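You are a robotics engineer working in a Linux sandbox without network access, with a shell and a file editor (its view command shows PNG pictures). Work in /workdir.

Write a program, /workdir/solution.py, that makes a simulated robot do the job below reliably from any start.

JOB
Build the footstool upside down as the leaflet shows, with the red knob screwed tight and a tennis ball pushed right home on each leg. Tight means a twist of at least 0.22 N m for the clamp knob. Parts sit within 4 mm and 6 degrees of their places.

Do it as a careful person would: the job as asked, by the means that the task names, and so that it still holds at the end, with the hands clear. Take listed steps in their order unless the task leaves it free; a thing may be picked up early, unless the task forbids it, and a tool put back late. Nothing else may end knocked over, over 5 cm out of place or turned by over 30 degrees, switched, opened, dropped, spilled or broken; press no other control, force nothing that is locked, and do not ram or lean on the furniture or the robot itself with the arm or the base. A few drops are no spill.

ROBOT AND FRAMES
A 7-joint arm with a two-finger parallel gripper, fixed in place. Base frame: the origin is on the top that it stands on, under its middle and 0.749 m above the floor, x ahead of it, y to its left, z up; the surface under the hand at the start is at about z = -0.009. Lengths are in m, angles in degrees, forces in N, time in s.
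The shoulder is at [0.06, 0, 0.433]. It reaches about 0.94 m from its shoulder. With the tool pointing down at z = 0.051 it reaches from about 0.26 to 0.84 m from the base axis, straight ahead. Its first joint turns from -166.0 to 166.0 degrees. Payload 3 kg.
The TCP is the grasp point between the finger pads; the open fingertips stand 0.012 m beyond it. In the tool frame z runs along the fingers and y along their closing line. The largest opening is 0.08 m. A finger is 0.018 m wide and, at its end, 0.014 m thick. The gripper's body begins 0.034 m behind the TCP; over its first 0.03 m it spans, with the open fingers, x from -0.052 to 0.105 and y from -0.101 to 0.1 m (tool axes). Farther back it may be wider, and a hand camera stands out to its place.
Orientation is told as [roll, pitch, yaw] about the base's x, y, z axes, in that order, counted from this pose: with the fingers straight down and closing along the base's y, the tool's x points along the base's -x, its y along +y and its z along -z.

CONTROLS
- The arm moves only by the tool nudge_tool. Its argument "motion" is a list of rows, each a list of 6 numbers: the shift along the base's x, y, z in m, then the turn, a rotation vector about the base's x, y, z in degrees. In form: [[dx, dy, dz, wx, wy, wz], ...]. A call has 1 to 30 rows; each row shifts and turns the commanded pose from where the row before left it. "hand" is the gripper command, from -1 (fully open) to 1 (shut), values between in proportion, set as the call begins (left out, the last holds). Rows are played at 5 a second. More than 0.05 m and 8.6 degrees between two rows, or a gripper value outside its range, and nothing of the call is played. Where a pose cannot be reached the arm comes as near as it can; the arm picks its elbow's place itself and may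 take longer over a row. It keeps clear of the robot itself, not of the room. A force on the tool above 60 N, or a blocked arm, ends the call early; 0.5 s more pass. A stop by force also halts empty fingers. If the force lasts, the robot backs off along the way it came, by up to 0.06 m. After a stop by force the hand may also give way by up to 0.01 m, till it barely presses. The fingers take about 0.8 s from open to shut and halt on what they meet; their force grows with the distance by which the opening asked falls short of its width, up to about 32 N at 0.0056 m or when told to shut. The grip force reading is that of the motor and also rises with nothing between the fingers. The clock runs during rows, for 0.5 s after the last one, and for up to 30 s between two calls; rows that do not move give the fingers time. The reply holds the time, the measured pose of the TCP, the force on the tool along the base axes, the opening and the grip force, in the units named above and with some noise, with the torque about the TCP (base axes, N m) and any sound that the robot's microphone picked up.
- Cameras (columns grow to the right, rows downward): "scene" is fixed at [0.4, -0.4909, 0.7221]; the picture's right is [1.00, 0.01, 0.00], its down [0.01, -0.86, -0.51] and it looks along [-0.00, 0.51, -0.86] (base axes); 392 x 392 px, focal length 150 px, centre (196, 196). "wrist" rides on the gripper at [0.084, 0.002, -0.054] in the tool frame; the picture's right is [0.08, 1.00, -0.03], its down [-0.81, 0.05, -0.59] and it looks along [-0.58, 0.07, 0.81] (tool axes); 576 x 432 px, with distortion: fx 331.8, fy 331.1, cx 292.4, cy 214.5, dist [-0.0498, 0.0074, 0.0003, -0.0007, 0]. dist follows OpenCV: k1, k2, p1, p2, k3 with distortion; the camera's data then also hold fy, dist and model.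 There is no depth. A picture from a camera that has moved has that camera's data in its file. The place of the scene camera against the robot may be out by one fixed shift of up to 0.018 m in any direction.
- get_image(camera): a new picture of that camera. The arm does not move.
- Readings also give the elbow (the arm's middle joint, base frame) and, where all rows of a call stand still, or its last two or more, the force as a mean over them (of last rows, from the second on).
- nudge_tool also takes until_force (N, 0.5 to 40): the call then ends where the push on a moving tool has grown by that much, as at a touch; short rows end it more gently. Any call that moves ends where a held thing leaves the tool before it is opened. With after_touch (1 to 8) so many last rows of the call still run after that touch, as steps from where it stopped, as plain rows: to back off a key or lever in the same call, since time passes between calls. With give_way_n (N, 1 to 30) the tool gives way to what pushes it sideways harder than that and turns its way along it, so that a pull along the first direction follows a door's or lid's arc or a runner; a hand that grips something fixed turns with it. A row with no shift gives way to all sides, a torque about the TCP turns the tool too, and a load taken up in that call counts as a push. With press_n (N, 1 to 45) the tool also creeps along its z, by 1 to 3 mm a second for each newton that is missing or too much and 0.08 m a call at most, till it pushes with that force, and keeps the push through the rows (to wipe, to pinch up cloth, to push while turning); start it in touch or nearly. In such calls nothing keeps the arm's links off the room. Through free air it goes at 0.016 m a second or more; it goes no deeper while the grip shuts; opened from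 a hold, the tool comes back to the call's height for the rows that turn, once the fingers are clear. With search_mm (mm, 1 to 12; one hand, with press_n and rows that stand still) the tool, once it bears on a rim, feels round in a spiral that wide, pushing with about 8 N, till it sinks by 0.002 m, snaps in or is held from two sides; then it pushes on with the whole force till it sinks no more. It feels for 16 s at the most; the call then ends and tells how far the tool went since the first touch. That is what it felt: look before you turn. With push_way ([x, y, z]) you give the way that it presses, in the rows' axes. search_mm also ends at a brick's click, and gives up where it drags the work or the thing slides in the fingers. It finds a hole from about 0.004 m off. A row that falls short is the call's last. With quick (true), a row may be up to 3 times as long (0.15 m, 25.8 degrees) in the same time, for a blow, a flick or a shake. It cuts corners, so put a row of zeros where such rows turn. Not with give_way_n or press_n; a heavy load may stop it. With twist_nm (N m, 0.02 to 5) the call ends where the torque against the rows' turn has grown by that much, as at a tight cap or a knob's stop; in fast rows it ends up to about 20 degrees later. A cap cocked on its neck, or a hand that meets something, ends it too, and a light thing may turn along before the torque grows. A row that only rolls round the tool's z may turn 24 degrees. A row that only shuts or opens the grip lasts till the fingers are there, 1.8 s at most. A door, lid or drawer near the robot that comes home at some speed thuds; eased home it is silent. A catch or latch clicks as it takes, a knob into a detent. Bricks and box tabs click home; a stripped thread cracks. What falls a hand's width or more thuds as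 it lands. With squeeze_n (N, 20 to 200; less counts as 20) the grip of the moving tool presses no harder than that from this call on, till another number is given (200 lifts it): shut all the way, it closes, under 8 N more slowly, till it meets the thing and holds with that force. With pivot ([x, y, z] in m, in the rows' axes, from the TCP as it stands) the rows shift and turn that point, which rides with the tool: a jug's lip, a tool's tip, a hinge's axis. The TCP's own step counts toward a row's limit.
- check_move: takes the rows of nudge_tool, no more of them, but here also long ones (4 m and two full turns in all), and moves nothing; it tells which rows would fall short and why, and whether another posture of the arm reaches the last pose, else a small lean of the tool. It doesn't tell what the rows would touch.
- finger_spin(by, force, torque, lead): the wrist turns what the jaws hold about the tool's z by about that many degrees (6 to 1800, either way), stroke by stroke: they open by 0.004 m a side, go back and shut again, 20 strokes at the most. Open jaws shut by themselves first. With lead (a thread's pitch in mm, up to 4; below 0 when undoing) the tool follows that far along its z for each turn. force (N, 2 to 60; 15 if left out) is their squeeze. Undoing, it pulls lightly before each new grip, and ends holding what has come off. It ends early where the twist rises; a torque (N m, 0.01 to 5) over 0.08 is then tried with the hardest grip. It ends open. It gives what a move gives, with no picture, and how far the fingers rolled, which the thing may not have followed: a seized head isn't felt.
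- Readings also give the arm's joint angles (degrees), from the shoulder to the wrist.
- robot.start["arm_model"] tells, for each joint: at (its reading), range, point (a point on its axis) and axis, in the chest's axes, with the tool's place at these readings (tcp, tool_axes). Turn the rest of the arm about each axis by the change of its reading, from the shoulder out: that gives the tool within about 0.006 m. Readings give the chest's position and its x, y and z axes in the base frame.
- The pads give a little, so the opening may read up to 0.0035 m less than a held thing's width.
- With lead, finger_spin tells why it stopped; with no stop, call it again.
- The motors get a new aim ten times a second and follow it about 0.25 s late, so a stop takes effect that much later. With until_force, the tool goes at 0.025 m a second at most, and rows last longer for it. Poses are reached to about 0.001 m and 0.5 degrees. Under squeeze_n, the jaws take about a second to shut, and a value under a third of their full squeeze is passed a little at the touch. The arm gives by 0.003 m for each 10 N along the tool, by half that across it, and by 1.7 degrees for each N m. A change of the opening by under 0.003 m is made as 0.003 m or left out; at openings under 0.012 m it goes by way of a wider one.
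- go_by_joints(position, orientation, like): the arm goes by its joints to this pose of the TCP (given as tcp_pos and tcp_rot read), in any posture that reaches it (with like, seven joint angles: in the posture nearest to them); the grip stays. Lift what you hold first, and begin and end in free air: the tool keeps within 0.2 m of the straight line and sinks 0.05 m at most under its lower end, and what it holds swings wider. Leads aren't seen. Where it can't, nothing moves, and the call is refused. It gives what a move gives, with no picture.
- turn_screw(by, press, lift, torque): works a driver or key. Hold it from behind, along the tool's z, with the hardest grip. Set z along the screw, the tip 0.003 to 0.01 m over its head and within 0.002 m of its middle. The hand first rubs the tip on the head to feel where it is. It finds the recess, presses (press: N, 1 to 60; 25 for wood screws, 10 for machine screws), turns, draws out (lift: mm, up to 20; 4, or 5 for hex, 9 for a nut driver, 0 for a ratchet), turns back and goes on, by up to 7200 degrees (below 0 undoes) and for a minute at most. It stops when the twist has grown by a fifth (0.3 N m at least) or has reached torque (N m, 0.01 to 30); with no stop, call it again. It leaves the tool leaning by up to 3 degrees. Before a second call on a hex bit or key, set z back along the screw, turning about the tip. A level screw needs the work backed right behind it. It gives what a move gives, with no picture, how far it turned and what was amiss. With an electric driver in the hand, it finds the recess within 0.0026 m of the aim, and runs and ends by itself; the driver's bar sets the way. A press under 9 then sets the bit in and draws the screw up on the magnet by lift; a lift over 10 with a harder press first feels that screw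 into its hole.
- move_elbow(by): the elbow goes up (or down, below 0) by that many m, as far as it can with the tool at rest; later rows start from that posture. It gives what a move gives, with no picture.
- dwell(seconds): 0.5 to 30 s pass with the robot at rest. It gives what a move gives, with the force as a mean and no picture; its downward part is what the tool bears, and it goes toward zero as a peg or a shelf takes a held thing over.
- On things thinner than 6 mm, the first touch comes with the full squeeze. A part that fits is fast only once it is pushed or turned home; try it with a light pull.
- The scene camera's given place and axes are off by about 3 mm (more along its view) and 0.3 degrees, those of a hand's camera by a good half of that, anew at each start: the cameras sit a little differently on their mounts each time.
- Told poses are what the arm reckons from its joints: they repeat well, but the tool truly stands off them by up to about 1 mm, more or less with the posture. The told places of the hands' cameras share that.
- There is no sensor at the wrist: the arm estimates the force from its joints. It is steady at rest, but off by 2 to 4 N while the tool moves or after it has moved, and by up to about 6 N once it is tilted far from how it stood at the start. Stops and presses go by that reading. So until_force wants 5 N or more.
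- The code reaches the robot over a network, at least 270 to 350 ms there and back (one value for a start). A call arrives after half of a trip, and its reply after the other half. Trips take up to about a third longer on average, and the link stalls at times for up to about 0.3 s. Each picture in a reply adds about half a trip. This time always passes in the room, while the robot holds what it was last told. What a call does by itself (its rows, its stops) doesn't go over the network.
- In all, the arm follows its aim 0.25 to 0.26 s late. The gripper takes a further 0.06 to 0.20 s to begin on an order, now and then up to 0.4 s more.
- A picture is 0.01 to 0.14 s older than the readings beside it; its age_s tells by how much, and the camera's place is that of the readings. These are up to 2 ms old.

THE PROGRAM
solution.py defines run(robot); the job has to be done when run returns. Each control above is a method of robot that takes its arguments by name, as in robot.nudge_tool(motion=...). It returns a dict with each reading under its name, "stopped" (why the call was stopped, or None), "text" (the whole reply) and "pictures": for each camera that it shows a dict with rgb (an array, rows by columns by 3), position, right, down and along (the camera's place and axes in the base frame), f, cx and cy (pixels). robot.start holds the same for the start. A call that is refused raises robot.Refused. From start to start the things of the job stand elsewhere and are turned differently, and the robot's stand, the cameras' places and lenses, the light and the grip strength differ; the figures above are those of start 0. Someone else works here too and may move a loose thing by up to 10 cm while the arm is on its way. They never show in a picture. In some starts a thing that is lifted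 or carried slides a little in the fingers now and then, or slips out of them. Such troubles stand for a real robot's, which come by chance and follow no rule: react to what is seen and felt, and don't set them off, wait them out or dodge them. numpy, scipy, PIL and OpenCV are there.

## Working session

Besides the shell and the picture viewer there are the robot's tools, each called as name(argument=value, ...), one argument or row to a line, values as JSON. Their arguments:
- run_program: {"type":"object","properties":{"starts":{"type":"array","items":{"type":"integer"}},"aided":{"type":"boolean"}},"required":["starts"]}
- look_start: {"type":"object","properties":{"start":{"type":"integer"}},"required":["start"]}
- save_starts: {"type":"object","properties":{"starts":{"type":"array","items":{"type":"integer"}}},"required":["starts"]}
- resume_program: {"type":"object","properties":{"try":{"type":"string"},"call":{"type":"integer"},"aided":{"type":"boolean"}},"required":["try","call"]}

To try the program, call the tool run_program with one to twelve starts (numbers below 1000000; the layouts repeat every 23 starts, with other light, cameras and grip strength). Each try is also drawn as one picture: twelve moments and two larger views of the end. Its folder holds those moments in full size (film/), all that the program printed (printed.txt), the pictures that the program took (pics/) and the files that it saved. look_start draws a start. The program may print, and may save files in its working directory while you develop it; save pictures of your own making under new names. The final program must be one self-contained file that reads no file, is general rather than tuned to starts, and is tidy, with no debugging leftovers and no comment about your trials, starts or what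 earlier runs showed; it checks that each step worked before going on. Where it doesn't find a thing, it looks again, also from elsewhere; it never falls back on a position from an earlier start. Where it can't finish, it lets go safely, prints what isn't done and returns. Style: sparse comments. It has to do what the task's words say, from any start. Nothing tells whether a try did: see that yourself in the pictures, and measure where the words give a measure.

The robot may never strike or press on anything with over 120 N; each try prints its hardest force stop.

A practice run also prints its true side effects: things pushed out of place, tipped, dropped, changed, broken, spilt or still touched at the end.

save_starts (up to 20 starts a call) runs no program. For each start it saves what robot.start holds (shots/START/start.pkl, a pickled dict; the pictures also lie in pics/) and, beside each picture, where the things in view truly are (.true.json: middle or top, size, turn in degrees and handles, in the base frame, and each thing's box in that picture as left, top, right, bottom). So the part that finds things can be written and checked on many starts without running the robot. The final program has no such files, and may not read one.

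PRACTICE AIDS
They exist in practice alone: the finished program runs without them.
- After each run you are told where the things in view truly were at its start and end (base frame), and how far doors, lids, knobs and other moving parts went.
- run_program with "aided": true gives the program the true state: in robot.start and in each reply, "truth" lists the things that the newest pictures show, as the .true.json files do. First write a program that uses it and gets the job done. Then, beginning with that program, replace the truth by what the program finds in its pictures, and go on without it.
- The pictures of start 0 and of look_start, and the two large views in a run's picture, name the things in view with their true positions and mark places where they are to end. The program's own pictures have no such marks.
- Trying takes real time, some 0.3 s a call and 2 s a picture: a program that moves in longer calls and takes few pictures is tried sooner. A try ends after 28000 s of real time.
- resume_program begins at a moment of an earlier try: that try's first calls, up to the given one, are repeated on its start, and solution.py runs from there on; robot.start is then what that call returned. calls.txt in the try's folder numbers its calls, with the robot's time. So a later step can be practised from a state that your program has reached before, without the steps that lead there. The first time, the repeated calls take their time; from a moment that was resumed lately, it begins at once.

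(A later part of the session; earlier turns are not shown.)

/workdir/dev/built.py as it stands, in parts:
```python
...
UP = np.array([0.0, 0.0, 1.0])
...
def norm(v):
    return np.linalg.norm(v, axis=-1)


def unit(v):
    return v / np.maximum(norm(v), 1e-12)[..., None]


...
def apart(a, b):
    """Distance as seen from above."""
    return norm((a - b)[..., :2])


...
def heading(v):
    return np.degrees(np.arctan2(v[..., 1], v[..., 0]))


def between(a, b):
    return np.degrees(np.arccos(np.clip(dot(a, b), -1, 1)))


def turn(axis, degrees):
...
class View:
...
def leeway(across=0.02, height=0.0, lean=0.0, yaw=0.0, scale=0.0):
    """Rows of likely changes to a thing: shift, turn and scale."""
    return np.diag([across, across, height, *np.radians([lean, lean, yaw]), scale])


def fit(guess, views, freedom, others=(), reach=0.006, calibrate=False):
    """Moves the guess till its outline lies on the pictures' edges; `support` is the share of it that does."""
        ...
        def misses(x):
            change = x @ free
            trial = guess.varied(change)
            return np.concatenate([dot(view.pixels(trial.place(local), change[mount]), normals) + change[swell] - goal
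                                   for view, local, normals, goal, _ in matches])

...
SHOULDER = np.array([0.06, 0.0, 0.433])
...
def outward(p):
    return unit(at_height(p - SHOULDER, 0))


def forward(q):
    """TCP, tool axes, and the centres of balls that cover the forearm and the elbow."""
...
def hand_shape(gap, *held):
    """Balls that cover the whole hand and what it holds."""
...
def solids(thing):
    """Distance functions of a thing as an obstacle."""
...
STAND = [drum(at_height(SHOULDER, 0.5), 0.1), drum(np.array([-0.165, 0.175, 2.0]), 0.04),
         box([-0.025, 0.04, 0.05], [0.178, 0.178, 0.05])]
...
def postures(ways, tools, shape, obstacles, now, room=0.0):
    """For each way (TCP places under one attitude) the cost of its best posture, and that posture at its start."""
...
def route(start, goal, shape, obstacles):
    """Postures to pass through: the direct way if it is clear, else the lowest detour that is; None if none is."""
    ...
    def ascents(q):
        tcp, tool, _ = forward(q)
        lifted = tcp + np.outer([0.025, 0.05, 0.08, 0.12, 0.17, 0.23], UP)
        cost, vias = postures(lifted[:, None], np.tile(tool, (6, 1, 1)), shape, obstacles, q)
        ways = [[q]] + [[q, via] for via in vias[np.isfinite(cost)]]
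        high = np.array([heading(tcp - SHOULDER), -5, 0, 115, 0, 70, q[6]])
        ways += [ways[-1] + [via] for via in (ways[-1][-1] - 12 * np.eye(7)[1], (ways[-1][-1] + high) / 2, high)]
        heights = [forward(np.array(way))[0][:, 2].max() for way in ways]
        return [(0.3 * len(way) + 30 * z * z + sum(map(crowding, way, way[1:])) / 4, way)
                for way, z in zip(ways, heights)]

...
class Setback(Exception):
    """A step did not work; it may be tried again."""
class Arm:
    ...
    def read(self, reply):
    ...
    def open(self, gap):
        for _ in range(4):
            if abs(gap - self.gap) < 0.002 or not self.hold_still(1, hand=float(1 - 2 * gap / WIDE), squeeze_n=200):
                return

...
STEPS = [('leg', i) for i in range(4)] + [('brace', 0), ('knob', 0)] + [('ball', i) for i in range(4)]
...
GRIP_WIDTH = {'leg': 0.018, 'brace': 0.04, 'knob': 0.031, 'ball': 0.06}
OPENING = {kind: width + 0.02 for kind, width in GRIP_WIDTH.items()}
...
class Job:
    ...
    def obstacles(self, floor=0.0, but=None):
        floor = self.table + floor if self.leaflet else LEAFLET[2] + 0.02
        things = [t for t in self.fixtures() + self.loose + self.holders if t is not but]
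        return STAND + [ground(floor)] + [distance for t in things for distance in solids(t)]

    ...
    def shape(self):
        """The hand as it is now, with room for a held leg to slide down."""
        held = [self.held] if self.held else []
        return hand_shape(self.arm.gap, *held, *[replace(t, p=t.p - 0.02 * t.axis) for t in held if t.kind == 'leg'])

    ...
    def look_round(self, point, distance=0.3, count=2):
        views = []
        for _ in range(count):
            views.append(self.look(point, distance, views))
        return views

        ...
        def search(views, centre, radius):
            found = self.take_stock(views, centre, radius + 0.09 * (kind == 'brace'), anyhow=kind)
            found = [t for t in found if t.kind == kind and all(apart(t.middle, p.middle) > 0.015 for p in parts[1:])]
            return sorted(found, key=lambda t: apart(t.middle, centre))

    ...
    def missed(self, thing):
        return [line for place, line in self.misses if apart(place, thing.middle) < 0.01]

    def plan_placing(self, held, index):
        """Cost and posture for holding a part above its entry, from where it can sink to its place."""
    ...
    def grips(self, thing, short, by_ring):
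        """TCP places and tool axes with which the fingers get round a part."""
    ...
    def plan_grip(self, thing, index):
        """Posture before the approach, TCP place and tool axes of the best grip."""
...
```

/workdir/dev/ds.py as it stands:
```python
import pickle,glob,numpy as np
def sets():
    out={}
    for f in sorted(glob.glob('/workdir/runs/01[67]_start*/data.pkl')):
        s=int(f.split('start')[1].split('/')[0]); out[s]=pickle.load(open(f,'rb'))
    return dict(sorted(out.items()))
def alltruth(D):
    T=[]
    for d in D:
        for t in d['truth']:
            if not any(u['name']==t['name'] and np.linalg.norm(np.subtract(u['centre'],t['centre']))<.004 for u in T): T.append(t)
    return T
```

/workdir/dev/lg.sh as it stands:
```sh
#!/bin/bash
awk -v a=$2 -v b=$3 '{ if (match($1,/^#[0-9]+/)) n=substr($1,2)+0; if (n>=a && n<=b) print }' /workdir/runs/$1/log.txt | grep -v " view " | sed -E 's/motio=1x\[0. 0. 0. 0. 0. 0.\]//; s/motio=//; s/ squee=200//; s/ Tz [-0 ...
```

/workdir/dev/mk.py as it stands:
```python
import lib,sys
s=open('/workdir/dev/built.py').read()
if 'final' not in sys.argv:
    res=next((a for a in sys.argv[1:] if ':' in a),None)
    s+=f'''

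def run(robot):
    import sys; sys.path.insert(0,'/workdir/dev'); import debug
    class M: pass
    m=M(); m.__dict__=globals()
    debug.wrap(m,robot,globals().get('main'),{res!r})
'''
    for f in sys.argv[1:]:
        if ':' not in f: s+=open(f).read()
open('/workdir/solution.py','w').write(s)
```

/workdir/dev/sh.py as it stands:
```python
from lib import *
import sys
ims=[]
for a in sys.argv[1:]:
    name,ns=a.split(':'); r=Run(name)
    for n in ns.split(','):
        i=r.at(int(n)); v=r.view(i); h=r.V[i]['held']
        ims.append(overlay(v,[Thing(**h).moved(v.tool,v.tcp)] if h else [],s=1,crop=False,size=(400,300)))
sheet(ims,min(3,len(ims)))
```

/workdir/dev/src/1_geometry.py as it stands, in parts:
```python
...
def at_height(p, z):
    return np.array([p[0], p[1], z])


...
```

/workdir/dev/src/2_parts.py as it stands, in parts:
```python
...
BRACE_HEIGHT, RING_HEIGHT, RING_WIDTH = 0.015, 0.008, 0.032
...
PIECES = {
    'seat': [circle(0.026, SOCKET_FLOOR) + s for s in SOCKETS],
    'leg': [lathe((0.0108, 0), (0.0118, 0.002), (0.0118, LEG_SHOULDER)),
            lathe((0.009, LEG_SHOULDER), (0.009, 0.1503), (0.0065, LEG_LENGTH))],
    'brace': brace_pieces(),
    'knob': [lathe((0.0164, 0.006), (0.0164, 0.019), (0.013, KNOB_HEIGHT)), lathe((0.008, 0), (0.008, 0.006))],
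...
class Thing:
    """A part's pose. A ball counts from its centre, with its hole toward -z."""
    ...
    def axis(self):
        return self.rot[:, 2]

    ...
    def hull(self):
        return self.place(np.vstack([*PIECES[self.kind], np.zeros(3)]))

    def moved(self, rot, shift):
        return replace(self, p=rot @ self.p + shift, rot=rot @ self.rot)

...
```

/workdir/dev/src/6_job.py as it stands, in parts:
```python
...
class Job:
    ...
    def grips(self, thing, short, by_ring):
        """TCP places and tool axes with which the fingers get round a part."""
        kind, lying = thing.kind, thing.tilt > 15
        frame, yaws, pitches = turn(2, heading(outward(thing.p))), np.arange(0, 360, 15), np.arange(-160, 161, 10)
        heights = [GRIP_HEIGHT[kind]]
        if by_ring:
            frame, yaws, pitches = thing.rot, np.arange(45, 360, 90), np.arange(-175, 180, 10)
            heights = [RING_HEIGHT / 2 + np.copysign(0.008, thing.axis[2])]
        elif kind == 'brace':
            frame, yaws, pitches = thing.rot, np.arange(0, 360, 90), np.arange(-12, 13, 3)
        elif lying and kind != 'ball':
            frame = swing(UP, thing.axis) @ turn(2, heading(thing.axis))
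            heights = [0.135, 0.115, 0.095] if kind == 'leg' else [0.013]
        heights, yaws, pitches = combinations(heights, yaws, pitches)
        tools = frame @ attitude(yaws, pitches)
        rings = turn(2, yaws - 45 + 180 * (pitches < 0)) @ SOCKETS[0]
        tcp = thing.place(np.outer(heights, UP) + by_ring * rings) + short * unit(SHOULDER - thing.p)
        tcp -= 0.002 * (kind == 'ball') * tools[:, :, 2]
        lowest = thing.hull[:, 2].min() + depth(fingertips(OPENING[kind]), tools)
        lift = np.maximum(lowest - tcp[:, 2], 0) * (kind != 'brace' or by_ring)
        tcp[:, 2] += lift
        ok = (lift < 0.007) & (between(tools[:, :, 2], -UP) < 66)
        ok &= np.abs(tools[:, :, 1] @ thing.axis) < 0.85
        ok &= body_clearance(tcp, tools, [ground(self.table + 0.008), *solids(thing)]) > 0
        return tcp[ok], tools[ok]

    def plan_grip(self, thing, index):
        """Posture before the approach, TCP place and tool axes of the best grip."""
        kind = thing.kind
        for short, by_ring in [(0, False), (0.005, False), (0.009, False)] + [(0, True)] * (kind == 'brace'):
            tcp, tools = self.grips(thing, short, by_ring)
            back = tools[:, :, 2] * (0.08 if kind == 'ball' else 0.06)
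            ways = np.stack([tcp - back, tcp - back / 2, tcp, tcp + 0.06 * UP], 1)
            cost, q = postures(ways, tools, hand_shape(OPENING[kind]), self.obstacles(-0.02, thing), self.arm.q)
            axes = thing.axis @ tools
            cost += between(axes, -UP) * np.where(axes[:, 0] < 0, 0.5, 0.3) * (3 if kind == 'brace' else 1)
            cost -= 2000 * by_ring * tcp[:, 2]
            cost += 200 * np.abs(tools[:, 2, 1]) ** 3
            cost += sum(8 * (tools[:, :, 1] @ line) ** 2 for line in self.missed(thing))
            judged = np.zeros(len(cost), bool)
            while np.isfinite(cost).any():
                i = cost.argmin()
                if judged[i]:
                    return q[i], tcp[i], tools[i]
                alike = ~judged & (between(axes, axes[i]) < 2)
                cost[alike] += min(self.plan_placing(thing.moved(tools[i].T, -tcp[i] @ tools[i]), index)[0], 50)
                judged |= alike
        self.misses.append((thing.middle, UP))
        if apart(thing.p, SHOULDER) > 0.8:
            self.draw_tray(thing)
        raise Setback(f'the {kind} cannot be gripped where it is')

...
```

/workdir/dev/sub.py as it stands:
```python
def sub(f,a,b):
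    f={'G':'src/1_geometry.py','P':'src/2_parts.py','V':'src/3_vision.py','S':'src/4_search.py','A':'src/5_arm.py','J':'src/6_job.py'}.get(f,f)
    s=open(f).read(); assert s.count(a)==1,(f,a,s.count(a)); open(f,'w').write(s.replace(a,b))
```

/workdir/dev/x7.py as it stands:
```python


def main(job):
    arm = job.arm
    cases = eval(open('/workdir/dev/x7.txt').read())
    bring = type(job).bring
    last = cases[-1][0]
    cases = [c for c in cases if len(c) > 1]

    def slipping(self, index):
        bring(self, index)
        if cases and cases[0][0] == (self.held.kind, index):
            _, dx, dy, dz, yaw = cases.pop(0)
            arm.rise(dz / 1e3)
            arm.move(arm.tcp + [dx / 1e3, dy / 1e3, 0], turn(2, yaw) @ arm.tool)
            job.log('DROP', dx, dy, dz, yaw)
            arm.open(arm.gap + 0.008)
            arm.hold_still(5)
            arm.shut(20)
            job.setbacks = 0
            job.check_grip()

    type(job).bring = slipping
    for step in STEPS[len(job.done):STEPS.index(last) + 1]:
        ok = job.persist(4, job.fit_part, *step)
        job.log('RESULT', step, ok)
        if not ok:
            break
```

```bash
cd /workdir/dev && cat > ev1.sh <<'E'
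grep -v "^  #\|STEP\|SEAT" ../runs/$1/log.txt | grep -v "${2:-FOUND [bk][an]}" | sed 's/tool \[[^]]*\]//; s/  */ /g' | cut -c1-150
E
chmod +x ev1.sh; ./ev1.sh 053_start243; cat > t32.py <<'E'
from lib import *
import sys,pickle
def load(name,n):
    D=pickle.load(open(f'/workdir/runs/{name}/data.pkl','rb')); S=D['saves']; S=dict(S[max(k for k in S if k<=n)])
    def unpack(v):
        if isinstance(v,tuple) and v[0]=='T': return Thing(**v[1])
        return [unpack(x) for x in v] if isinstance(v,list) else v
    job=Job.__new__(Job); job.arm=Arm.__new__(Arm); job.arm.q=np.array([0,0,0,130,0,50,0.]); job.arm.gap=.06; S.pop('mount')
    job.__dict__.update({k:unpack(v) for k,v in S.items()}); return job
if __name__=='__main__':
    name,n=sys.argv[1].split(':'); job=load(name,int(n))
    t=[t for t in job.loose if t.kind=='brace'][0]; print(t.p,t.tilt)
    tcp,tools=job.grips(t,0,True)
    back=tools[:,:,2]*.06
    ways=np.stack([tcp-back,tcp-back/2,tcp,tcp+.06*UP],1)
    for op in (.06,.045):
        cost,q=postures(ways,tools,hand_shape(op),job.obstacles(-.02,t),job.arm.q)
        c0,_=postures(ways,tools,hand_shape(op),STAND,job.arm.q)
        for a,b,c,d in zip(tcp,tools,cost,c0): print(op,a*1e3,round(between(b[:,2],-UP)),t.axis@b,round(c,1),round(d,1))
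E
python3 t32.py 053_start243:400
```

```text
 FOUND brace [516.2 142.6 55. ] s0.97 err [ 0.2 0.8 -0.9] tilt 156.2/157 yaw 50.4/50.0
 FOUND brace [516. 142.1 55.3] s0.86 err [-0.1 0.4 -0.6] tilt 156.6/157 yaw 50.4/50.0
PRINT Setback: the brace has been moved.
 FOUND brace [516.3 142.3 54.8] s0.91 err [ 0.1 0.6 -1. ] tilt 156.9/157 yaw 50.4/50.0
 FOUND brace [516.1 142.1 55.3] s0.88 err [-0. 0.4 -0.6] tilt 156.4/157 yaw -39.7/50.0
PRINT Setback: the brace has been moved.
 FOUND brace [516. 142.3 55.3] s0.84 err [-0.1 0.6 -0.6] tilt 156.5/157 yaw 50.4/50.0
 FOUND brace [516. 142.2 55.1] s0.85 err [-0.1 0.4 -0.8] tilt 156.6/157 yaw 50.4/50.0
PRINT Setback: the brace has been moved.
 FOUND brace [516.2 142.6 54.7] s0.92 err [ 0.1 0.9 -1.2] tilt 156.6/157 yaw -39.7/50.0
 FOUND brace [516.1 142.1 55.2] s0.86 err [ 0. 0.5 -0.7] tilt 156.4/157 yaw -39.7/50.0
PRINT Setback: the brace has been moved.
RESULT ('brace', 0) False
END [('leg', 0), ('leg', 1), ('leg', 2), ('leg', 3)]Traceback (most recent call last):
  File "/workdir/dev/t32.py", line 11, in <module>
    name,n=sys.argv[1].split(':'); job=load(name,int(n))
                                       ~~~~^^^^^^^^^^^^^
  File "/workdir/dev/t32.py", line 9, in load
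    job.__dict__.update({k:unpack(v) for k,v in S.items()}); return job
                           ~~~~~~^^^
  File "/workdir/dev/t32.py", line 7, in unpack
    return [unpack(x) for x in v] if isinstance(v,list) else v
            ~~~~~~^^^
  File "/workdir/dev/t32.py", line 6, in unpack
    if isinstance(v,tuple) and v[0]=='T': return Thing(**v[1])
                               ^^^^^^^^^
ValueError: The truth value of an array with more than one element is ambiguous. Use a.any() or a.all()
```

```bash
cd /workdir/dev && sed -i "s/isinstance(v,tuple) and v\[0\]=='T'/isinstance(v,tuple) and isinstance(v[0],str) and v[0]=='T'/" t32.py debug.py; python3 t32.py 053_start243:400 | grep -v "inf$" | head -30; grep -n "has been moved" -B3 ../runs/053_start243/log.txt | head -4 | cut -c1-160; n=$(grep "has been moved" -B1 ../runs/053_start243/log.txt | head -1 | sed 's/ *#\([0-9]*\).*/\1/'); python3 sh.py 053_start243:$n
```

```text
[0.52 0.14 0.06] 156.3666945801299
0.06 [503.58 224.84  83.83] 20 [-0.09 -0.    1.  ] 11.2 1.0
0.06 [503.58 224.84  83.83] 17 [-0.26 -0.    0.97] 3.4 1.2
0.06 [503.58 224.84  83.83] 18 [-0.42 -0.    0.91] 4.3 2.5
0.06 [503.58 224.84  83.83] 24 [-0.57 -0.    0.82] 4.0 2.5
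0.06 [503.58 224.84  83.83] 32 [-0.71 -0.    0.71] 2.2 2.2
0.06 [503.58 224.84  83.83] 41 [-0.82 -0.    0.57] 2.3 2.3
0.06 [503.58 224.84  83.83] 50 [-0.91 -0.    0.42] 2.7 2.7
0.06 [503.58 224.84  83.83] 59 [-0.97 -0.    0.26] 2.6 2.6
0.06 [599.63 145.03  83.97] 20 [-0.09 -0.    1.  ] inf 2.3
0.06 [599.63 145.03  83.97] 17 [-0.26 -0.    0.97] inf 1.2
0.06 [599.63 145.03  83.97] 18 [-0.42 -0.    0.91] inf 0.9
0.06 [599.63 145.03  83.97] 24 [-0.57 -0.    0.82] inf 1.1
0.06 [599.63 145.03  83.97] 32 [-0.71 -0.    0.71] 10.5 1.1
0.06 [599.63 145.03  83.97] 41 [-0.82 -0.    0.57] 5.7 1.1
0.06 [599.63 145.03  83.97] 50 [-0.91 -0.    0.42] 2.7 1.7
0.06 [503.58 224.84  83.83] 59 [ 0.97 -0.    0.26] 3.7 3.7
0.06 [503.58 224.84  83.83] 50 [ 0.91 -0.    0.42] 4.0 4.0
0.06 [503.58 224.84  83.83] 41 [ 0.82 -0.    0.57] 3.7 3.7
0.06 [503.58 224.84  83.83] 32 [ 0.71 -0.    0.71] 3.3 3.3
0.06 [503.58 224.84  83.83] 24 [ 0.57 -0.    0.82] 3.8 3.8
0.06 [503.58 224.84  83.83] 18 [ 0.42 -0.    0.91] 11.0 3.2
0.06 [503.58 224.84  83.83] 17 [ 0.26 -0.    0.97] inf 1.6
0.06 [503.58 224.84  83.83] 20 [ 0.09 -0.    1.  ] inf 2.0
0.06 [599.63 145.03  83.97] 50 [0.91 0.   0.42] 3.8 2.8
0.06 [599.63 145.03  83.97] 41 [0.82 0.   0.57] 11.3 2.4
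0.06 [599.63 145.03  83.97] 32 [0.71 0.   0.71] inf 2.6
0.06 [599.63 145.03  83.97] 24 [0.57 0.   0.82] inf 2.6
0.06 [599.63 145.03  83.97] 18 [0.42 0.   0.91] inf 3.2
0.06 [599.63 145.03  83.97] 17 [0.26 0.   0.97] inf 3.6
60-  #278 go_by [  50   41   -3  108  -44   79 -188] -> t646 [492.3 275.6 164.3] [  28.5  -54.6 -111. ] F [ 0.2 -1.  -2. ] Tz -0.11 gap 60.0   
61-  #279 go_by [  56   48   -9  105  -40   74 -188] -> t648 [492.3 276.1 114.2] [  28.7  -54.5 -111.2] F [-0.3 -1.3 -1.8] Tz -0.06 gap 60.0   
62-  #280 view 21
63:PRINT Setback: the brace has been moved.
```

View /workdir/tmp/a.png

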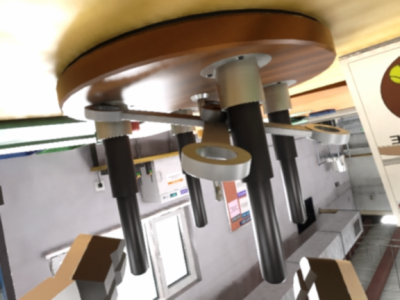

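```bash
cd /workdir/dev && python3 - <<'E'
from sub import sub
sub('J','''        if fit(fine, views[-1:], leeway(0.0007, 0.0007), others, reach=0.002).support < 0.4:
''','''        shown = fit(fine, views[-1:], leeway(0.0007, 0.0007), others, reach=0.002).support > 0.4
        if not shown and len(self.missed(thing)) == 1:
''')
E
python3 mk.py x7.py 052_start243:232
```

```text
(no output)
```

resume_program(
  try="052_start243",
  call=232,
  aided=true,
)

```text
start 243: the program ran to its end; ended at 854 s after 129 calls; force stops 0; side effects: fs brace is still touched; picture: runs/054_start243/film.png
truly, at the start (base frame, m): footstool leg middle [0.82, 0.283, 0.075], turned -71.0 degrees; footstool leg middle [0.364, -0.158, 0.075], turned 174.0 degrees; footstool leg middle [0.773, 0.235, 0.075], turned -58.0 degrees; footstool leg middle [0.319, -0.209, 0.075], turned 52.0 degrees; cross brace middle [0.264, -0.069, 0.006], turned -139.0 degrees; tennis ball middle [0.749, 0.327, 0.028], turned -169.0 degrees; tennis ball middle [0.681, 0.259, 0.028], turned -88.0 degrees; tennis ball middle [0.681, 0.395, 0.028], turned 40.0 degrees; tennis ball middle [0.613, 0.327, 0.028], turned -179.0 degrees; clamp knob middle [0.397, -0.126, 0.009], turned -65.0 degrees; footstool seat middle [0.512, 0.081, 0.06], turned -151.0 degrees; tennis ball tray middle [0.705, 0.303, 0.008], turned -135.0 degrees; brace tray middle [0.292, -0.095, 0.008], turned -132.0 degrees
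truly, at the end (base frame, m): footstool leg middle [0.596, 0.057, 0.094], turned -82.0 degrees; footstool leg middle [0.427, 0.106, 0.094], turned -157.0 degrees; footstool leg middle [0.487, -0.003, 0.094], turned -58.0 degrees; footstool leg middle [0.536, 0.166, 0.094], turned 169.0 degrees; cross brace middle [0.264, -0.068, 0.166], turned -66.0 degrees; tennis ball middle [0.749, 0.327, 0.028], turned -169.0 degrees; tennis ball middle [0.681, 0.259, 0.028], turned -88.0 degrees; tennis ball middle [0.681, 0.395, 0.028], turned 40.0 degrees; tennis ball middle [0.613, 0.327, 0.028], turned -179.0 degrees; clamp knob middle [0.393, -0.116, 0.009], turned -64.0 degrees; brace tray middle [0.285, -0.088, 0.008], turned -128.0 degrees; footstool seat middle [0.511, 0.081, 0.06], turned -151.0 degrees
```

```bash
cd /workdir/dev && ./ev1.sh 054_start243; ./lg.sh 054_start243 295 362 160 | grep -v "view\|FOUND" | head -60
```

```text
 FOUND brace [516.4 142.6 54.6] s0.97 err [ 0.4 0.9 -1.2] tilt 156.1/157 yaw -129.6/50.0
 FOUND brace [516. 142.2 55.3] s0.87 err [-0.1 0.5 -0.6] tilt 156.6/157 yaw 50.4/50.0
PRINT Setback: the brace has been moved.
 FOUND brace [516.3 142.6 55.1] s0.91 err [ 0.2 0.9 -0.8] tilt 156.3/157 yaw -39.7/50.0
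 FOUND brace [516.1 142.3 55.3] s0.86 err [ 0. 0.6 -0.5] tilt 156.5/157 yaw -39.6/50.0
PRINT Setback: the fingers missed the brace.
 FOUND brace [515.9 141.8 55. ] s0.84 err [-0.2 1.1 0.2] tilt 156.6/157 yaw 49.8/50.0
 FOUND brace [516. 141.8 55. ] s0.87 err [-0.1 1.1 0.1] tilt 156.7/157 yaw -130.1/50.0
 GOT brace [516. 141.8 55. ] s0.87 err [ -4.1 -0.9 -55.9] tilt 156.7/153 yaw -130.1/51.0 rel pitch 115 [-35.2 -0. 80.1]
PUTDOWN brace
 LETGO brace [268.5 -70. 35.4] s0.66 err [ 7. -1.8 -70.1] tilt 29.9/16 yaw 111.0/-66.0
 FOUND brace [258.1 -64.8 1.4] s0.98 err [ 0.3 0.1 -1.1] tilt 2.1/2 yaw 24.8/-65.0
 GOT brace [258.1 -64.8 1.4] s0.98 err [ 1.3 1.1 -66.1] tilt 2.1/2 yaw 24.8/-66.0 rel pitch -9 [ 1.8 -0. 11.2]
PRINT Setback: there is no clear way.
PRINT Setback: there is no clear way.
RESULT ('brace', 0) False
END [('leg', 0), ('leg', 1), ('leg', 2), ('leg', 3)]
 #295 go_by [14 2 0 147 0 31 -61] -> [494.3 110.6 252.2] [-0.3 -0.2 74.9] F [-3.1 -0.3 0.6] gap 80.0 
 #297 go_by [22 6 0 142 0 32 67] -> [500.5 182.1 252.3] [-0.2 0.1 -45. ] F [-3. -1.1 0. ] gap 80.0 
 #299 go_by [15 21 0 118 0 51 -179] -> [592.7 150. 242.4] [0.1 -10.2 -165.1] F [-3. -1.7 -0.2] gap 80.0 
 #301 nudge hand=-0.5 -> [592.9 150. 242.6] [0.1 -10.1 -165.2] F [-3. -1.7 -0.1] gap 60.0 
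 #302 go_by [51 40 -3 108 -44 79 -188] -> [491.7 274.9 165.2] [28.8 -54.4 -111.2] F [-0.8 -0.2 -2.6] gap 60.0 
 #303 go_by [56 48 -9 105 -40 74 -188] -> [491.9 276. 114.7] [28.8 -54.5 -111.2] F [-0.4 0.8 -0.6] gap 60.0 
 #305 nudge 1x[-0.9 -2.1 4.6 -0.3 0.5 0.1] -> [490.7 272.2 119. ] [28.2 -54.9 -110.7] F [-0.4 0.4 -1.1] gap 60.0 
 #306 nudge 16x[11.6 -51.4 -31. ] until=8 -> [502. 221.6 88.9] [28.3 -54.9 -110.8] F [-1.5 0.4 -0.4] gap 60.0 
 #307 nudge hand=1.0 squee=36 -> [502.1 221.6 89.1] [28.2 -54.9 -110.6] F [-1.7 0.3 0.1] gap 0.0 
 #308 nudge hand=-0.5 -> [502.1 221.5 89. ] [28.2 -54.9 -110.6] F [-1.7 0.4 -0.3] gap 59.8 
PRINT Setback: the fingers missed the brace.
 #309 nudge 4x[-10.1 42.5 42. ] -> [492.1 264.5 131.3] [28.1 -54.9 -110.6] F [-1. 0.7 -3.8] gap 59.8 
STEP brace 0 at #309 cpu 44
 #310 nudge hand=-1.0 -> [492. 264.5 131.1] [28.2 -54.9 -110.6] F [-1.1 0.7 -3.9] gap 79.8 
 #311 go_by [53 41 -7 109 -43 77 -189] -> [491.8 263.9 155.9] [28.1 -54.9 -110.5] F [-1. 2.4 -2.7] gap 79.8 
 #312 go_by [17 11 0 131 0 38 -193] -> [566.6 155.1 270.9] [-0.2 0.1 -149.8] F [-3.6 0.7 -0.4] gap 79.8 
 #314 go_by [23 1 0 145 0 34 53] -> [484.3 181.2 271.1] [0.1 0. -29.9] F [-1.7 -1. -0.4] gap 79.8 
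 #316 go_by [22 8 0 138 0 34 97] -> [521.7 184.7 252.5] [0. 0. -75.] F [-2.8 -0.6 -0.2] gap 79.8 
 #318 go_by [17 0 0 149 0 31 -28] -> [480.7 126. 252.2] [0. -0.2 44.8] F [-1. -0.2 0.4] gap 79.8 
 #320 go_by [0 19 11 123 1 48 -155] -> [585.5 110.8 243.2] [0. -10. 165.] F [-2.6 -2.3 1.3] gap 79.8 
 #322 nudge hand=-0.5 -> [585.2 110.8 243. ] [0. -10. 164.9] F [-2.9 -2.2 1.2] gap 59.8 
 #323 go_by [3 58 9 58 7 112 -183] -> [645.3 138.4 241.9] [-23.5 -45.5 -155.5] F [-3.2 -3.9 1.8] gap 59.8 
 #324 go_by [14 72 -10 51 20 108 -191] -> [645.2 138.1 121.7] [-23.9 -45.8 -155.1] F [-1.9 -5.2 2.5] gap 59.8 
 #326 nudge 1x[-0.4 0.6 0.4 -1.5 1.4 -0. ] -> [645.7 139.5 122.4] [-22.5 -47.3 -156.2] F [-1.2 -3.3 1.5] gap 59.8 
 #327 nudge 16x[-47.1 4.5 -37.8 ] until=8 -> [599. 144.6 83.9] [-22.5 -47.3 -156.2] F [-1.1 -3.2 -0.4] gap 59.8 
 #328 nudge hand=1.0 squee=36 -> [599. 144.5 83.8] [-22.5 -47.3 -156.2] F [-1.2 -3.5 -0.2] gap 32.4 
 #329 nudge 7x[0. 0. 65. ] -> [599.4 144.3 148.6] [-22.2 -47.4 -156.4] F [-2. -4.9 -3. ] gap 32.4 
 GOT brace [516. 141.8 55. ] s0.87 tool [38.3 14.7 38.2] tilt 156.7/153
PUTDOWN brace
 #330 nudge 13x[-0.7 0.3 229.5 -0.1 0.1 0. ] -> [598. 144.3 378.5] [-22.4 -47.8 -156.1] F [-2. -3.3 -3.6] gap 32.4 
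 #331 nudge 19x[-100.5 -152.5 -53.3 -84.6 28.7 -56.8] -> [497.9 -8. 325.3] [67.3 -6.6 82. ] F [-1.2 -3.7 -1.4] gap 32.4 
 #332 go_by [-6 33 2 95 6 119 -90] -> [498.5 -8.2 324.5] [67.5 -6.5 82. ] F [-1.2 -4.5 -1.5] gap 32.4 
 #333 nudge 18x[-158.2 -88.4 -19.6 -85.8 41.3 -32.3] -> [340. -96.4 304.9] [1.7 85. -18. ] F [0.6 -4.1 0.4] gap 32.4 
 #334 go_by [-19 26 -1 120 1 119 0] -> [340.4 -96.6 305.2] [-0.6 85.2 -20.6] F [0.3 -2.9 0.3] gap 32.4 
 #335 nudge 10x[-0. -0. -170. ] -> [341. -95.9 135.5] [-0.5 85.2 -20.4] F [-0.8 -5.1 -1.5] gap 32.4 
 #336 nudge 24x[-0. -0. -58. ] until=6 -> [340.9 -96.2 77.1] [-0.5 85.3 -20.4] F [-0.6 -1.5 -0.5] gap 32.4 
 LETGO brace [268.5 -70. 35.4] s0.66 tool [-70.4 0.8 -1.4] tilt 29.9/16
 #337 nudge hand=-0.5 -> [340.9 -96.2 78.1] [-0.5 85.3 -20.4] F [-1.4 -2.6 1.9] gap 60.4 
 #338 nudge 6x[46.8 -17. 12.2 ] -> [387.3 -112.8 90.1] [-0.5 85.2 -20.4] F [-0.2 -4.9 2. ] gap 60.4 
 #339 nudge hand=-1.0 -> [387.1 -112.7 89.9] [-0.4 85.3 -20.4] F [-0.2 -4.9 2.1] gap 80.0 
 #340 go_by [-50 9 -7 146 27 73 13] -> [279.9 -208. 221.2] [-0.1 49.9 -90.1] F [-1.7 0.6 2.8] gap 80.0 
 #342 go_by [23 -6 -30 156 -13 49 -191] -> [385.9 -51.9 234.6] [0. -20.1 -165.1] F [-3.5 -2.5 1. ] gap 80.0 
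 #344 nudge hand=-0.5 -> [385.9 -52. 234.6] [0. -20.1 -165.2] F [-3.4 -2.4 0.9] gap 60.0 
 #345 go_by [17 -10 -24 155 -14 53 -191] -> [386.9 -51.4 259.9] [0. -20. -165.1] F [-4.5 -2.1 0.1] gap 60.0 
 #346 go_by [2 10 -5 161 23 21 -46] -> [377.5 -18.2 143.1] [11. 6.8 22.2] F [-2.9 -0.7 0.9] gap 60.0 
 #347 go_by [-12 29 15 167 59 -11 98] -> [268.5 -61.9 72.9] [-1.6 -10.2 -154.8] F [-4.8 -0.1 -1. ] gap 60.0 
 #349 nudge 1x[-0. -0.2 0.5 ] -> [268.6 -61.9 72.9] [-1.6 -10.2 -154.7] F [-4.7 0. -1. ] gap 60.0 
 #350 nudge 16x[-10.8 -2.9 -61.4 ] until=8 -> [257.8 -65.1 12.7] [-1.6 -10.2 -155.2] F [-2.7 -1.4 2.5] gap 60.0 row 16: 
 #351 nudge hand=1.0 squee=36 -> [258.3 -65.2 12.8] [-1.8 -10.1 -155.1] F [-3.4 -0.9 2.1] gap 42.8 
 #352 nudge 7x[0. 0. 65. ] -> [258.4 -65.2 77.7] [-1.8 -10.1 -155.1] F [-2.9 -1.5 -2.6] gap 42.8 
 GOT brace [258.1 -64.8 1.4] s0.98 tool [13.2 1.6 64.8] tilt 2.1/2
 #353 nudge 6x[0. 0. 60. ] -> [258.4 -65.4 137.9] [-1.6 -10. -155. ] F [-3.1 -1.8 -2.4] gap 42.8 
 #354 nudge 6x[0. 0. 60. ] -> [258.9 -65.5 147.2] [-1.9 -10.2 -155. ] F [-2.6 -1.4 -2.7] gap 42.8 ['row 2 (row 2: joint 4 at its end (1 is at the shoulder); sho
 #355 nudge 6x[0. 0. 60. ] -> [259.6 -66.1 148.5] [-1.8 -10.2 -155. ] F [-2.7 -1.2 -2.7] gap 42.8 ['row 1 (row 1: joint 4 at its end (1 is at the shoulder); sho
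PRINT Setback: there is no clear way.
 #356 nudge 5x[0. 0. 95.6 ] -> [261.2 -66.4 151.8] [-1.9 -10.2 -155. ] F [-2.5 -2. -1.3] gap 42.8 ['row 1 (row 1: joint 4 at its end (1 is at the shoulder); sho
STEP brace 0 at #356 cpu 57
 #357 nudge 6x[0. 0. 60. ] -> [262.3 -66.5 155. ] [-1.9 -10.2 -155. ] F [-2.5 -1.7 -1.6] gap 42.8 ['row 1 (row 1: joint 4 at its end (1 is at the shoulder); sho
 #358 nudge 6x[0. 0. 60. ] -> [263.5 -67.2 159. ] [-2.1 -10.7 -155. ] F [-3.1 -0.6 -1.9] gap 42.8 ['row 1 (row 1: joint 4 at its end (1 is at the shoulder); sho
 #359 nudge 6x[0. 0. 60. ] -> [264.9 -66.9 163.3] [-2.2 -10.7 -155. ] F [-3.2 -1.2 -3.3] gap 42.8 ['row 1 (row 1: joint 4 at its end (1 is at the shoulder); sho
```

```bash
cd /workdir/dev && python3 - <<'E'
from sub import sub
sub('J','''        shown = fit(fine, views[-1:], leeway(0.0007, 0.0007), others, reach=0.002).support > 0.4
        if not shown and len(self.missed(thing)) == 1:
            raise Setback(f'the {kind} has been moved')
''','''        if fit(fine, views[-1:], leeway(0.0007, 0.0007), others, reach=0.002).support < 0.4:
            if len(self.missed(thing)) == 1:
                raise Setback(f'the {kind} has been moved')
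            fine = thing
''')
sub('J','''            heights = [RING_HEIGHT / 2 + np.copysign(0.008, thing.axis[2])]
''','''            heights = [RING_HEIGHT / 2]
''')
sub('J','''        tcp -= 0.002 * (kind == 'ball') * tools[:, :, 2]
''','''        tcp -= (0.002 * (kind == 'ball') + 0.006 * by_ring) * tools[:, :, 2]
''')
E
cat > t33.py <<'E'
from t32 import *
import time
from multiprocessing import Pool
def one(a):
    name,n,seed=a; rng=np.random.default_rng(seed); job=load(name,n); job.setbacks=0; job.fallen=False; job.misses=[]; job.held=None
    job.placed=list(job.done)
    if len(job.done)==10: return
    kind,index=STEPS[len(job.done)]; arm=job.arm
    P=sorted([t for t in job.loose if t.kind==kind],key=lambda t:apart(t.p,SHOULDER))
    if not P or P[0].support==0: return
    t=P[0]
    group=[x for x in job.loose+job.holders if apart(x.p,t.p)<.2]
    for _ in range(50):
        sh=np.append(rng.uniform(-.05,.05,2),0); R=turn(2,rng.uniform(-25,25))
        new=[x.moved(R,t.p-R@t.p+sh) for x in group]
        if all(d(x.hull).min()>.012 for x in new if x.kind in PIECES for d in STAND+solids(job.seat)+solids(job.leaflet)):
            for x,y in zip(group,new): x.p,x.rot=y.p,y.rot
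            break
    stage=['look']; fails=[]
    def travel(q):
        stops=route(arm.q,q,job.shape(),job.obstacles(.015))
        if not stops: fails.append(stage[0])
        arm.q=q; arm.tcp,arm.tool,_=forward(q)
    job.travel=travel; job.draw_tray=lambda t:None
    class V: pass
    def view():
        v=V(); v.eye=arm.tcp+arm.tool@arm.camera; return v
    arm.view=view; arm.camera=np.array([.084,.002,-.054]); arm.sight=unit(np.array([-.58,.07,.81])-.1*np.array([-.81,.05,-.59])); arm.gap=.08
    arm.q=np.array([heading(job.seat.p-SHOULDER),-5,0,115,0,70,0.]); t0=time.process_time()
    try:
        job.look_round(t.middle); stage[0]='grip'; arm.gap=OPENING[kind]
        q,tcp,tool=job.plan_grip(t,index); travel(q)
        job.loose.remove(t); job.held=t.moved(tool.T,-tcp@tool); arm.gap=GRIP_WIDTH[kind]
        c,q2=postures((tcp+.065*UP)[None,None],tool[None],hand_shape(arm.gap),STAND[:1],q)
        arm.q=q2[0] if np.isfinite(c[0]) else q; stage[0]='carry'
        c,q=job.plan_placing(job.held,index)
        if not np.isfinite(c): raise Setback('no placing')
        travel(q)
    except Setback as e: fails.append(str(e))
    return name,n,seed,kind,round(apart(t.p,SHOULDER),3),fails,round(time.process_time()-t0,1)
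if __name__=='__main__':
    A=[]
    for pat in ('036*','041*','045*'):
        for f in sorted(glob.glob(f'/workdir/runs/{pat}/log.txt')):
            if not os.path.exists(f.replace('log.txt','data.pkl')): continue
            seen=set()
            for l in open(f):
                if l.startswith('STEP') and l[:12] not in seen: seen.add(l[:12]); A.append((f.split('/')[-2],int(l.split('#')[1].split()[0])))
    A=[(*a,i*1000+j) for i in range(int(sys.argv[1])) for j,a in enumerate(A)]
    with Pool(os.cpu_count()) as p: R=[r for r in p.map(one,A,4) if r]
    print(len(R),'cases; cpu',np.mean([r[-1] for r in R]),max(r[-1] for r in R))
    for r in R:
        if r[-2]: print(*r)
E
nproc; OMP_NUM_THREADS=1 timeout 560 python3 t33.py 2
```

```text
2
592 cases; cpu 0.8391891891891893 1.7
036_start39 122 41 brace 0.822 ['no placing'] 0.4
036_start39 350 46 ball 0.88 ['the ball cannot be gripped where it is'] 0.3
036_start41 130 61 brace 0.239 ['carry'] 0.6
036_start44 455 84 ball 0.871 ['the ball cannot be gripped where it is'] 0.3
036_start45 307 95 ball 0.873 ['the ball cannot be gripped where it is'] 0.3
041_start123 169 111 knob 0.157 ['no placing'] 0.5
041_start31 157 151 knob 0.157 ['no placing'] 0.5
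045_start233 127 210 brace 0.817 ['no placing'] 0.4
045_start243 124 275 brace 0.25 ['carry'] 0.7
036_start44 488 1085 ball 0.887 ['the ball cannot be gripped where it is'] 0.3
```

```bash
cd /workdir/dev && python3 - <<'E'
from sub import sub
s=open('src/6_job.py').read()
a=s.index('    def plan_grip('); b=s.index('        self.misses.append((thing.middle, UP))')
s=s[:a]+'''    def plan_grip(self, thing, index):
        """Posture before the approach, TCP place and tool axes of the best grip."""
        kind = thing.kind
        styles = [(0, False), (0.005, False), (0.009, False)] + [(0, True)] * (kind == 'brace')
        tcp, tools, makeshift = map(np.concatenate, zip(*(self.grips(thing, *style) for style in styles)))
        back = tools[:, :, 2] * (0.08 if kind == 'ball' else 0.06)
        ways = np.stack([tcp - back, tcp - back / 2, tcp, tcp + 0.06 * UP], 1)
        cost, q = postures(ways, tools, hand_shape(OPENING[kind]), self.obstacles(-0.02, thing), self.arm.q)
        axes = thing.axis @ tools
        cost += between(axes, -UP) * np.where(axes[:, 0] < 0, 0.5, 0.3) * (3 if kind == 'brace' else 1)
        cost += makeshift + 200 * np.abs(tools[:, 2, 1]) ** 3
        cost += sum(8 * (tools[:, :, 1] @ line) ** 2 for line in self.missed(thing))
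        judged = np.zeros(len(cost), bool)
        while np.isfinite(cost).any():
            i = cost.argmin()
            if judged[i]:
                return q[i], tcp[i], tools[i]
            alike = ~judged & (between(axes, axes[i]) < 2) & (norm(tcp - tcp[i]) < 0.06)
            cost[alike] += min(self.plan_placing(thing.moved(tools[i].T, -tcp[i] @ tools[i]), index)[0], 50)
            judged |= alike
'''+s[b:]
open('src/6_job.py','w').write(s)
sub('J','''        return tcp[ok], tools[ok]

    def plan_grip''','''        return tcp[ok], tools[ok], 11000 * short + by_ring * (5 + 500 * (thing.hull[:, 2].max() - tcp[ok, 2]))

    def plan_grip''')
sub('J','''        """TCP places and tool axes with which the fingers get round a part."""''','''        """TCP places and tool axes with which the fingers get round a part, and how makeshift each grip is."""''')
sub('A','''        lifted = tcp + np.outer([0.025, 0.05, 0.08, 0.12, 0.17, 0.23], UP)
        cost, vias = postures(lifted[:, None], np.tile(tool, (6, 1, 1)), shape, obstacles, q)
''','''        lifts = np.outer([0.025, 0.05, 0.08, 0.12, 0.17, 0.23], UP)
        if apart(tcp, SHOULDER) < 0.32:  # the elbow cannot fold enough to rise straight up here
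            lifts = np.vstack([lifts + slant * lifts[:, 2:] * outward(tcp) for slant in (0, 1.2, 0.6)])
        cost, vias = postures(tcp + lifts[:, None], np.tile(tool, (len(lifts), 1, 1)), shape, obstacles, q)
''')
E
OMP_NUM_THREADS=1 timeout 570 python3 t33.py 2
```

```text
592 cases; cpu 1.7236486486486489 3.2
036_start39 122 41 brace 0.822 ['no placing'] 0.4
036_start39 350 46 ball 0.88 ['the ball cannot be gripped where it is'] 0.3
036_start44 455 84 ball 0.871 ['the ball cannot be gripped where it is'] 0.4
036_start45 307 95 ball 0.873 ['the ball cannot be gripped where it is'] 0.4
041_start123 169 111 knob 0.157 ['no placing'] 0.9
041_start31 157 151 knob 0.157 ['no placing'] 1.0
045_start233 127 210 brace 0.817 ['no placing'] 0.3
036_start44 488 1085 ball 0.887 ['the ball cannot be gripped where it is'] 0.4
```

```bash
cd /workdir/dev && cat > t34.py <<'E'
import t33
from t32 import *
old=Job.plan_placing
def pp(s,h,i):
    r=old(s,h,i); print(' place',round(np.degrees(np.arctan2(h.axis[0],-h.axis[2]))),h.p*1e3,round(r[0],1),'seat r',round(apart(s.seat.p,SHOULDER),3)); return r
Job.plan_placing=pp
print(t33.one(('036_start39',122,41))); print(t33.one(('045_start233',127,210)))
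E
python3 t34.py; grep -h "GOT brace" ../runs/0{31,36,41,45}_*/log.txt | python3 -c "
import sys,re,numpy as np
o=[]
for l in sys.stdin:
    p=np.array(re.search(r'\[(.*?)\]',l).group(1).split(),float); o.append((round(np.hypot(p[0]-60,p[1])),int(re.search(r'pitch (-?\d+)',l).group(1))))
print(sorted(o))"
```

```text
 place 5 [87.99  0.   20.49] inf seat r 0.643
 place -5 [-87.99  -0.    20.49] inf seat r 0.643
 place 15 [83.79  0.   36.86] inf seat r 0.643
 place 25 [76.69 -0.   51.96] inf seat r 0.643
 place -15 [-83.79   0.    36.86] inf seat r 0.643
 place 35 [67.06  0.   65.26] inf seat r 0.643
 place -25 [-76.69   0.    51.96] inf seat r 0.643
 place 45 [55.38  0.   76.38] 12.0 seat r 0.643
 place 5 [87.99  0.   20.49] inf seat r 0.643
('036_start39', 122, 41, 'brace', np.float64(0.822), ['no placing'], 0.4)
 place 5 [84.36  0.   20.17] inf seat r 0.641
 place -5 [-84.36   0.    20.17] inf seat r 0.641
 place 15 [80.27  0.   35.92] inf seat r 0.641
 place -15 [-80.27   0.    35.92] inf seat r 0.641
 place 25 [73.38  0.   50.41] inf seat r 0.641
 place 5 [84.36  0.   20.17] inf seat r 0.641
('045_start233', 127, 210, 'brace', np.float64(0.817), ['no placing'], 0.3)
[(215, -6), (215, -6), (216, 9), (217, -9), (220, -6), (252, -3), (261, 0), (262, 0), (265, -3), (267, -12), (268, -12), (268, 0), (268, 0), (268, 0), (268, 0), (278, 0), (279, 0), (279, 0), (279, 0), (296, 0), (300, -6), (300, 0), (302, 0), (306, 0), (306, 0), (307, 0), (316, 0), (317, 0), (319, 0), (321, 0), (321, 0), (361, 0), (361, 0), (691, 0), (732, 0), (738, 0), (739, 0), (763, 0), (767, 0), (768, 0), (772, -3), (774, -3), (787, 9), (788, 9)]
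```

```bash
cd /workdir/dev && python3 - <<'E'
from sub import sub
sub('J','''index)[0], 50)''','''index)[0], 70)''')
sub('J','''            spots = at_height(arm.tcp, self.table)[None]
''','''            spots = at_height(arm.tcp, self.table)[None]
        if held.kind == 'brace':
            spots = np.vstack([spots, spots - 0.04 * outward(spots)])
''')
E
grep -n -A3 "def at_height" src/1_geometry.py; echo "[(('brace',0),0,0,20,0)]" > x7.txt; python3 mk.py x7.py 052_start243:349
```

```text
35:def at_height(p, z):
36-    return np.array([p[0], p[1], z])
37-
38-
```

resume_program(
  try="052_start243",
  call=349,
  aided=true,
)

```text
start 243: the program ran to its end; ended at 946 s after 52 calls; force stops 0; side effects: fs brace was dropped, not set down; picture: runs/055_start243/film.png
truly, at the start (base frame, m): footstool leg middle [0.82, 0.283, 0.075], turned -71.0 degrees; footstool leg middle [0.364, -0.158, 0.075], turned 174.0 degrees; footstool leg middle [0.773, 0.235, 0.075], turned -58.0 degrees; footstool leg middle [0.319, -0.209, 0.075], turned 52.0 degrees; cross brace middle [0.264, -0.069, 0.006], turned -139.0 degrees; tennis ball middle [0.749, 0.327, 0.028], turned -169.0 degrees; tennis ball middle [0.681, 0.259, 0.028], turned -88.0 degrees; tennis ball middle [0.681, 0.395, 0.028], turned 40.0 degrees; tennis ball middle [0.613, 0.327, 0.028], turned -179.0 degrees; clamp knob middle [0.397, -0.126, 0.009], turned -65.0 degrees; footstool seat middle [0.512, 0.081, 0.06], turned -151.0 degrees; tennis ball tray middle [0.705, 0.303, 0.008], turned -135.0 degrees; brace tray middle [0.292, -0.095, 0.008], turned -132.0 degrees
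truly, at the end (base frame, m): footstool leg middle [0.596, 0.057, 0.094], turned -85.0 degrees; footstool leg middle [0.426, 0.106, 0.094], turned -155.0 degrees; footstool leg middle [0.487, -0.003, 0.094], turned -59.0 degrees; footstool leg middle [0.536, 0.166, 0.094], turned 171.0 degrees; cross brace middle [0.512, 0.081, 0.106], turned 119.0 degrees; tennis ball middle [0.749, 0.327, 0.028], turned -169.0 degrees; tennis ball middle [0.681, 0.259, 0.028], turned -88.0 degrees; tennis ball middle [0.681, 0.395, 0.028], turned 40.0 degrees; tennis ball middle [0.613, 0.327, 0.028], turned -179.0 degrees; clamp knob middle [0.393, -0.12, 0.009], turned -63.0 degrees; footstool seat middle [0.511, 0.081, 0.06], turned -151.0 degrees; brace tray middle [0.286, -0.091, 0.008], turned -128.0 degrees; tennis ball tray middle [0.705, 0.303, 0.008], turned -135.0 degrees; footstool leaflet middle [0.883, 0.129, 0.119], turned -134.0 degrees
```

```bash
cd /workdir/dev && python3 - <<'E'
from sub import sub
sub('A','''    return unit(at_height(p - SHOULDER, 0))''','''    return unit((p - SHOULDER) * [1, 1, 0])''')
E
./lg.sh 055_start243 366 402 150 | grep -v "view\|FOUND [bk][an]\|go_by"
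```

```text
 #366 nudge hand=-0.5 -> [478.2 163.3 233.9] [0. -10. -45.] F [-2.3 -2. -1. ] gap 59.8 
 #371 nudge 16x[9.3 -51.3 -33.5 ] until=8 -> [498.5 190.2 51.1] [14.3 56.1 117.2] F [-1.4 -0.2 -2.9] gap 59.8 
 #372 nudge hand=1.0 squee=36 -> [498.5 190.3 50.7] [14.3 56.1 117.2] F [-2. -1.4 -3. ] gap 32.4 
 #373 nudge 7x[0. 0. 65. ] -> [499.1 190.7 115.8] [13.6 56.2 116.7] F [-2. -1.6 -5.4] gap 32.4 
 GOT brace [520. 102.2 32.2] s0.91 tool [-54.8 -8. 34.9] tilt 11.2/11
 #374 nudge 7x[0.8 0.5 120.4 -0. -0.3 0. ] -> [499.3 190.7 235.3] [14. 56.1 117. ] F [-0.3 0.2 -5.1] gap 32.4 
 #376 nudge 6x[38.5 -19. -4.6 -7.9 -7.6 -31. ] -> [537.1 171.5 230.7] [-0.5 64.8 73.4] F [-1.7 -2.1 -3.8] gap 32.4 
 #378 nudge 3x[0. -0. -25. ] -> [537.9 171.1 205.7] [0.1 65.3 73.8] F [-2.7 -1.3 -4.1] gap 32.4 
 SEAT True seat [511.5 82.1 -5.9] s1.00 tool [-0.4 -0.2 -1.1] tilt 0.0/0
 HELD brace [512.6 82.7 200.6] s0.91 tool [-1.1 -0.4 -0.4] tilt 0.2/0
 #381 nudge 1x[0. 0. 20. ] -> [537.4 171. 225.6] [0.2 64.8 74.1] F [-1.6 -2.9 -6.3] gap 32.4 
 #382 nudge 1x[-0.4 -0.3 -1. 0.3 0. 0.1] -> [537.4 171. 225.2] [-0.1 65.1 73.9] F [-1.5 -2.6 -6.3] gap 32.4 
DROP 0 0 20 0
 #383 nudge hand=-0.01 -> [537.4 171.1 225.9] [-0.1 64.7 73.9] F [-1.5 -2.9 -3.4] gap 40.4 
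 #384 nudge 5x[0. 0. 0. ] -> [537.4 171.1 225.8] [0. 64.8 73.9] F [-1.7 -2.9 -3.4] gap 40.4 
 #385 nudge hand=1.0 squee=20 -> [537.3 171.2 225.6] [0. 64.7 73.9] F [-1.5 -2.9 -3.4] gap 0.0 
PRINT Setback: the brace slipped out of the fingers above its place.
 #386 nudge 4x[12.9 45.1 37.6 ] -> [550. 216.3 262.9] [0. 64.7 73.9] F [-0.9 -3.2 -1.5] gap 0.0 
STEP brace 0 at #386 cpu 18
 #387 nudge hand=-1.0 -> [549.9 216.2 262.6] [0. 64.8 73.9] F [-0.9 -3.3 -1.6] gap 79.6 
 SEAT True seat [511.7 82.1 -5.9] s1.00 tool [-0.5 -0.3 -1.2] tilt 0.0/0
 INSPECT brace 0 -3.7
 #389 nudge hand=-0.5 -> [549.9 216.2 262.6] [0. 64.8 73.9] F [-1. -3.2 -1.5] gap 59.6 
 #393 nudge 1x[-0.4 0. 0.2 -0. 0. -0.3] -> [511.6 82.1 167.3] [0.1 0.1 28.5] F [-4. -2.1 1.8] gap 59.6 
 #394 nudge 15x[0. 0. -59.2 ] until=8 -> [510.8 82.2 108.2] [0.1 0.2 28.5] F [-4.2 -0.5 0.9] gap 59.6 
 #395 nudge hand=1.0 squee=36 -> [511.1 82.2 108.5] [0.1 0.1 28.6] F [-4.6 -2.2 5.5] gap 42.0 
 #396 nudge 4x[0. 0. 20. ] -> [510.6 82.2 129.1] [0.1 0.2 28.6] F [-2.8 -1.2 -2.6] gap 42.0 
 #397 nudge 12x[0. 0. -28. ] until=8 -> [511.9 82.2 108.9] [0.1 0.1 28.6] F [-2.4 -0.9 -2.2] gap 42.0 row 12: 
 LETGO brace [511.9 82.2 98.8] s0.73 tool [-0.1 0.2 0.7] tilt 0.1/0
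 #398 nudge hand=-0.5 -> [511.9 82.2 108.9] [0.1 0.1 28.6] F [-2.3 -0.9 0.5] gap 60.0 
 #399 nudge 7x[0. 0. 135.2 ] -> [511. 82.4 244.4] [0. 0.1 28.7] F [-3. -1.3 -0.3] gap 60.0 
 SEAT True seat [511.8 82.2 -5.9] s1.00 tool [-1.2 0.7 -0.1] tilt 0.0/0
 INSPECT brace 0 -2.2
RESULT ('brace', 0) True
END [('leg', 0), ('leg', 1), ('leg', 2), ('leg', 3), ('brace', 0)]
```

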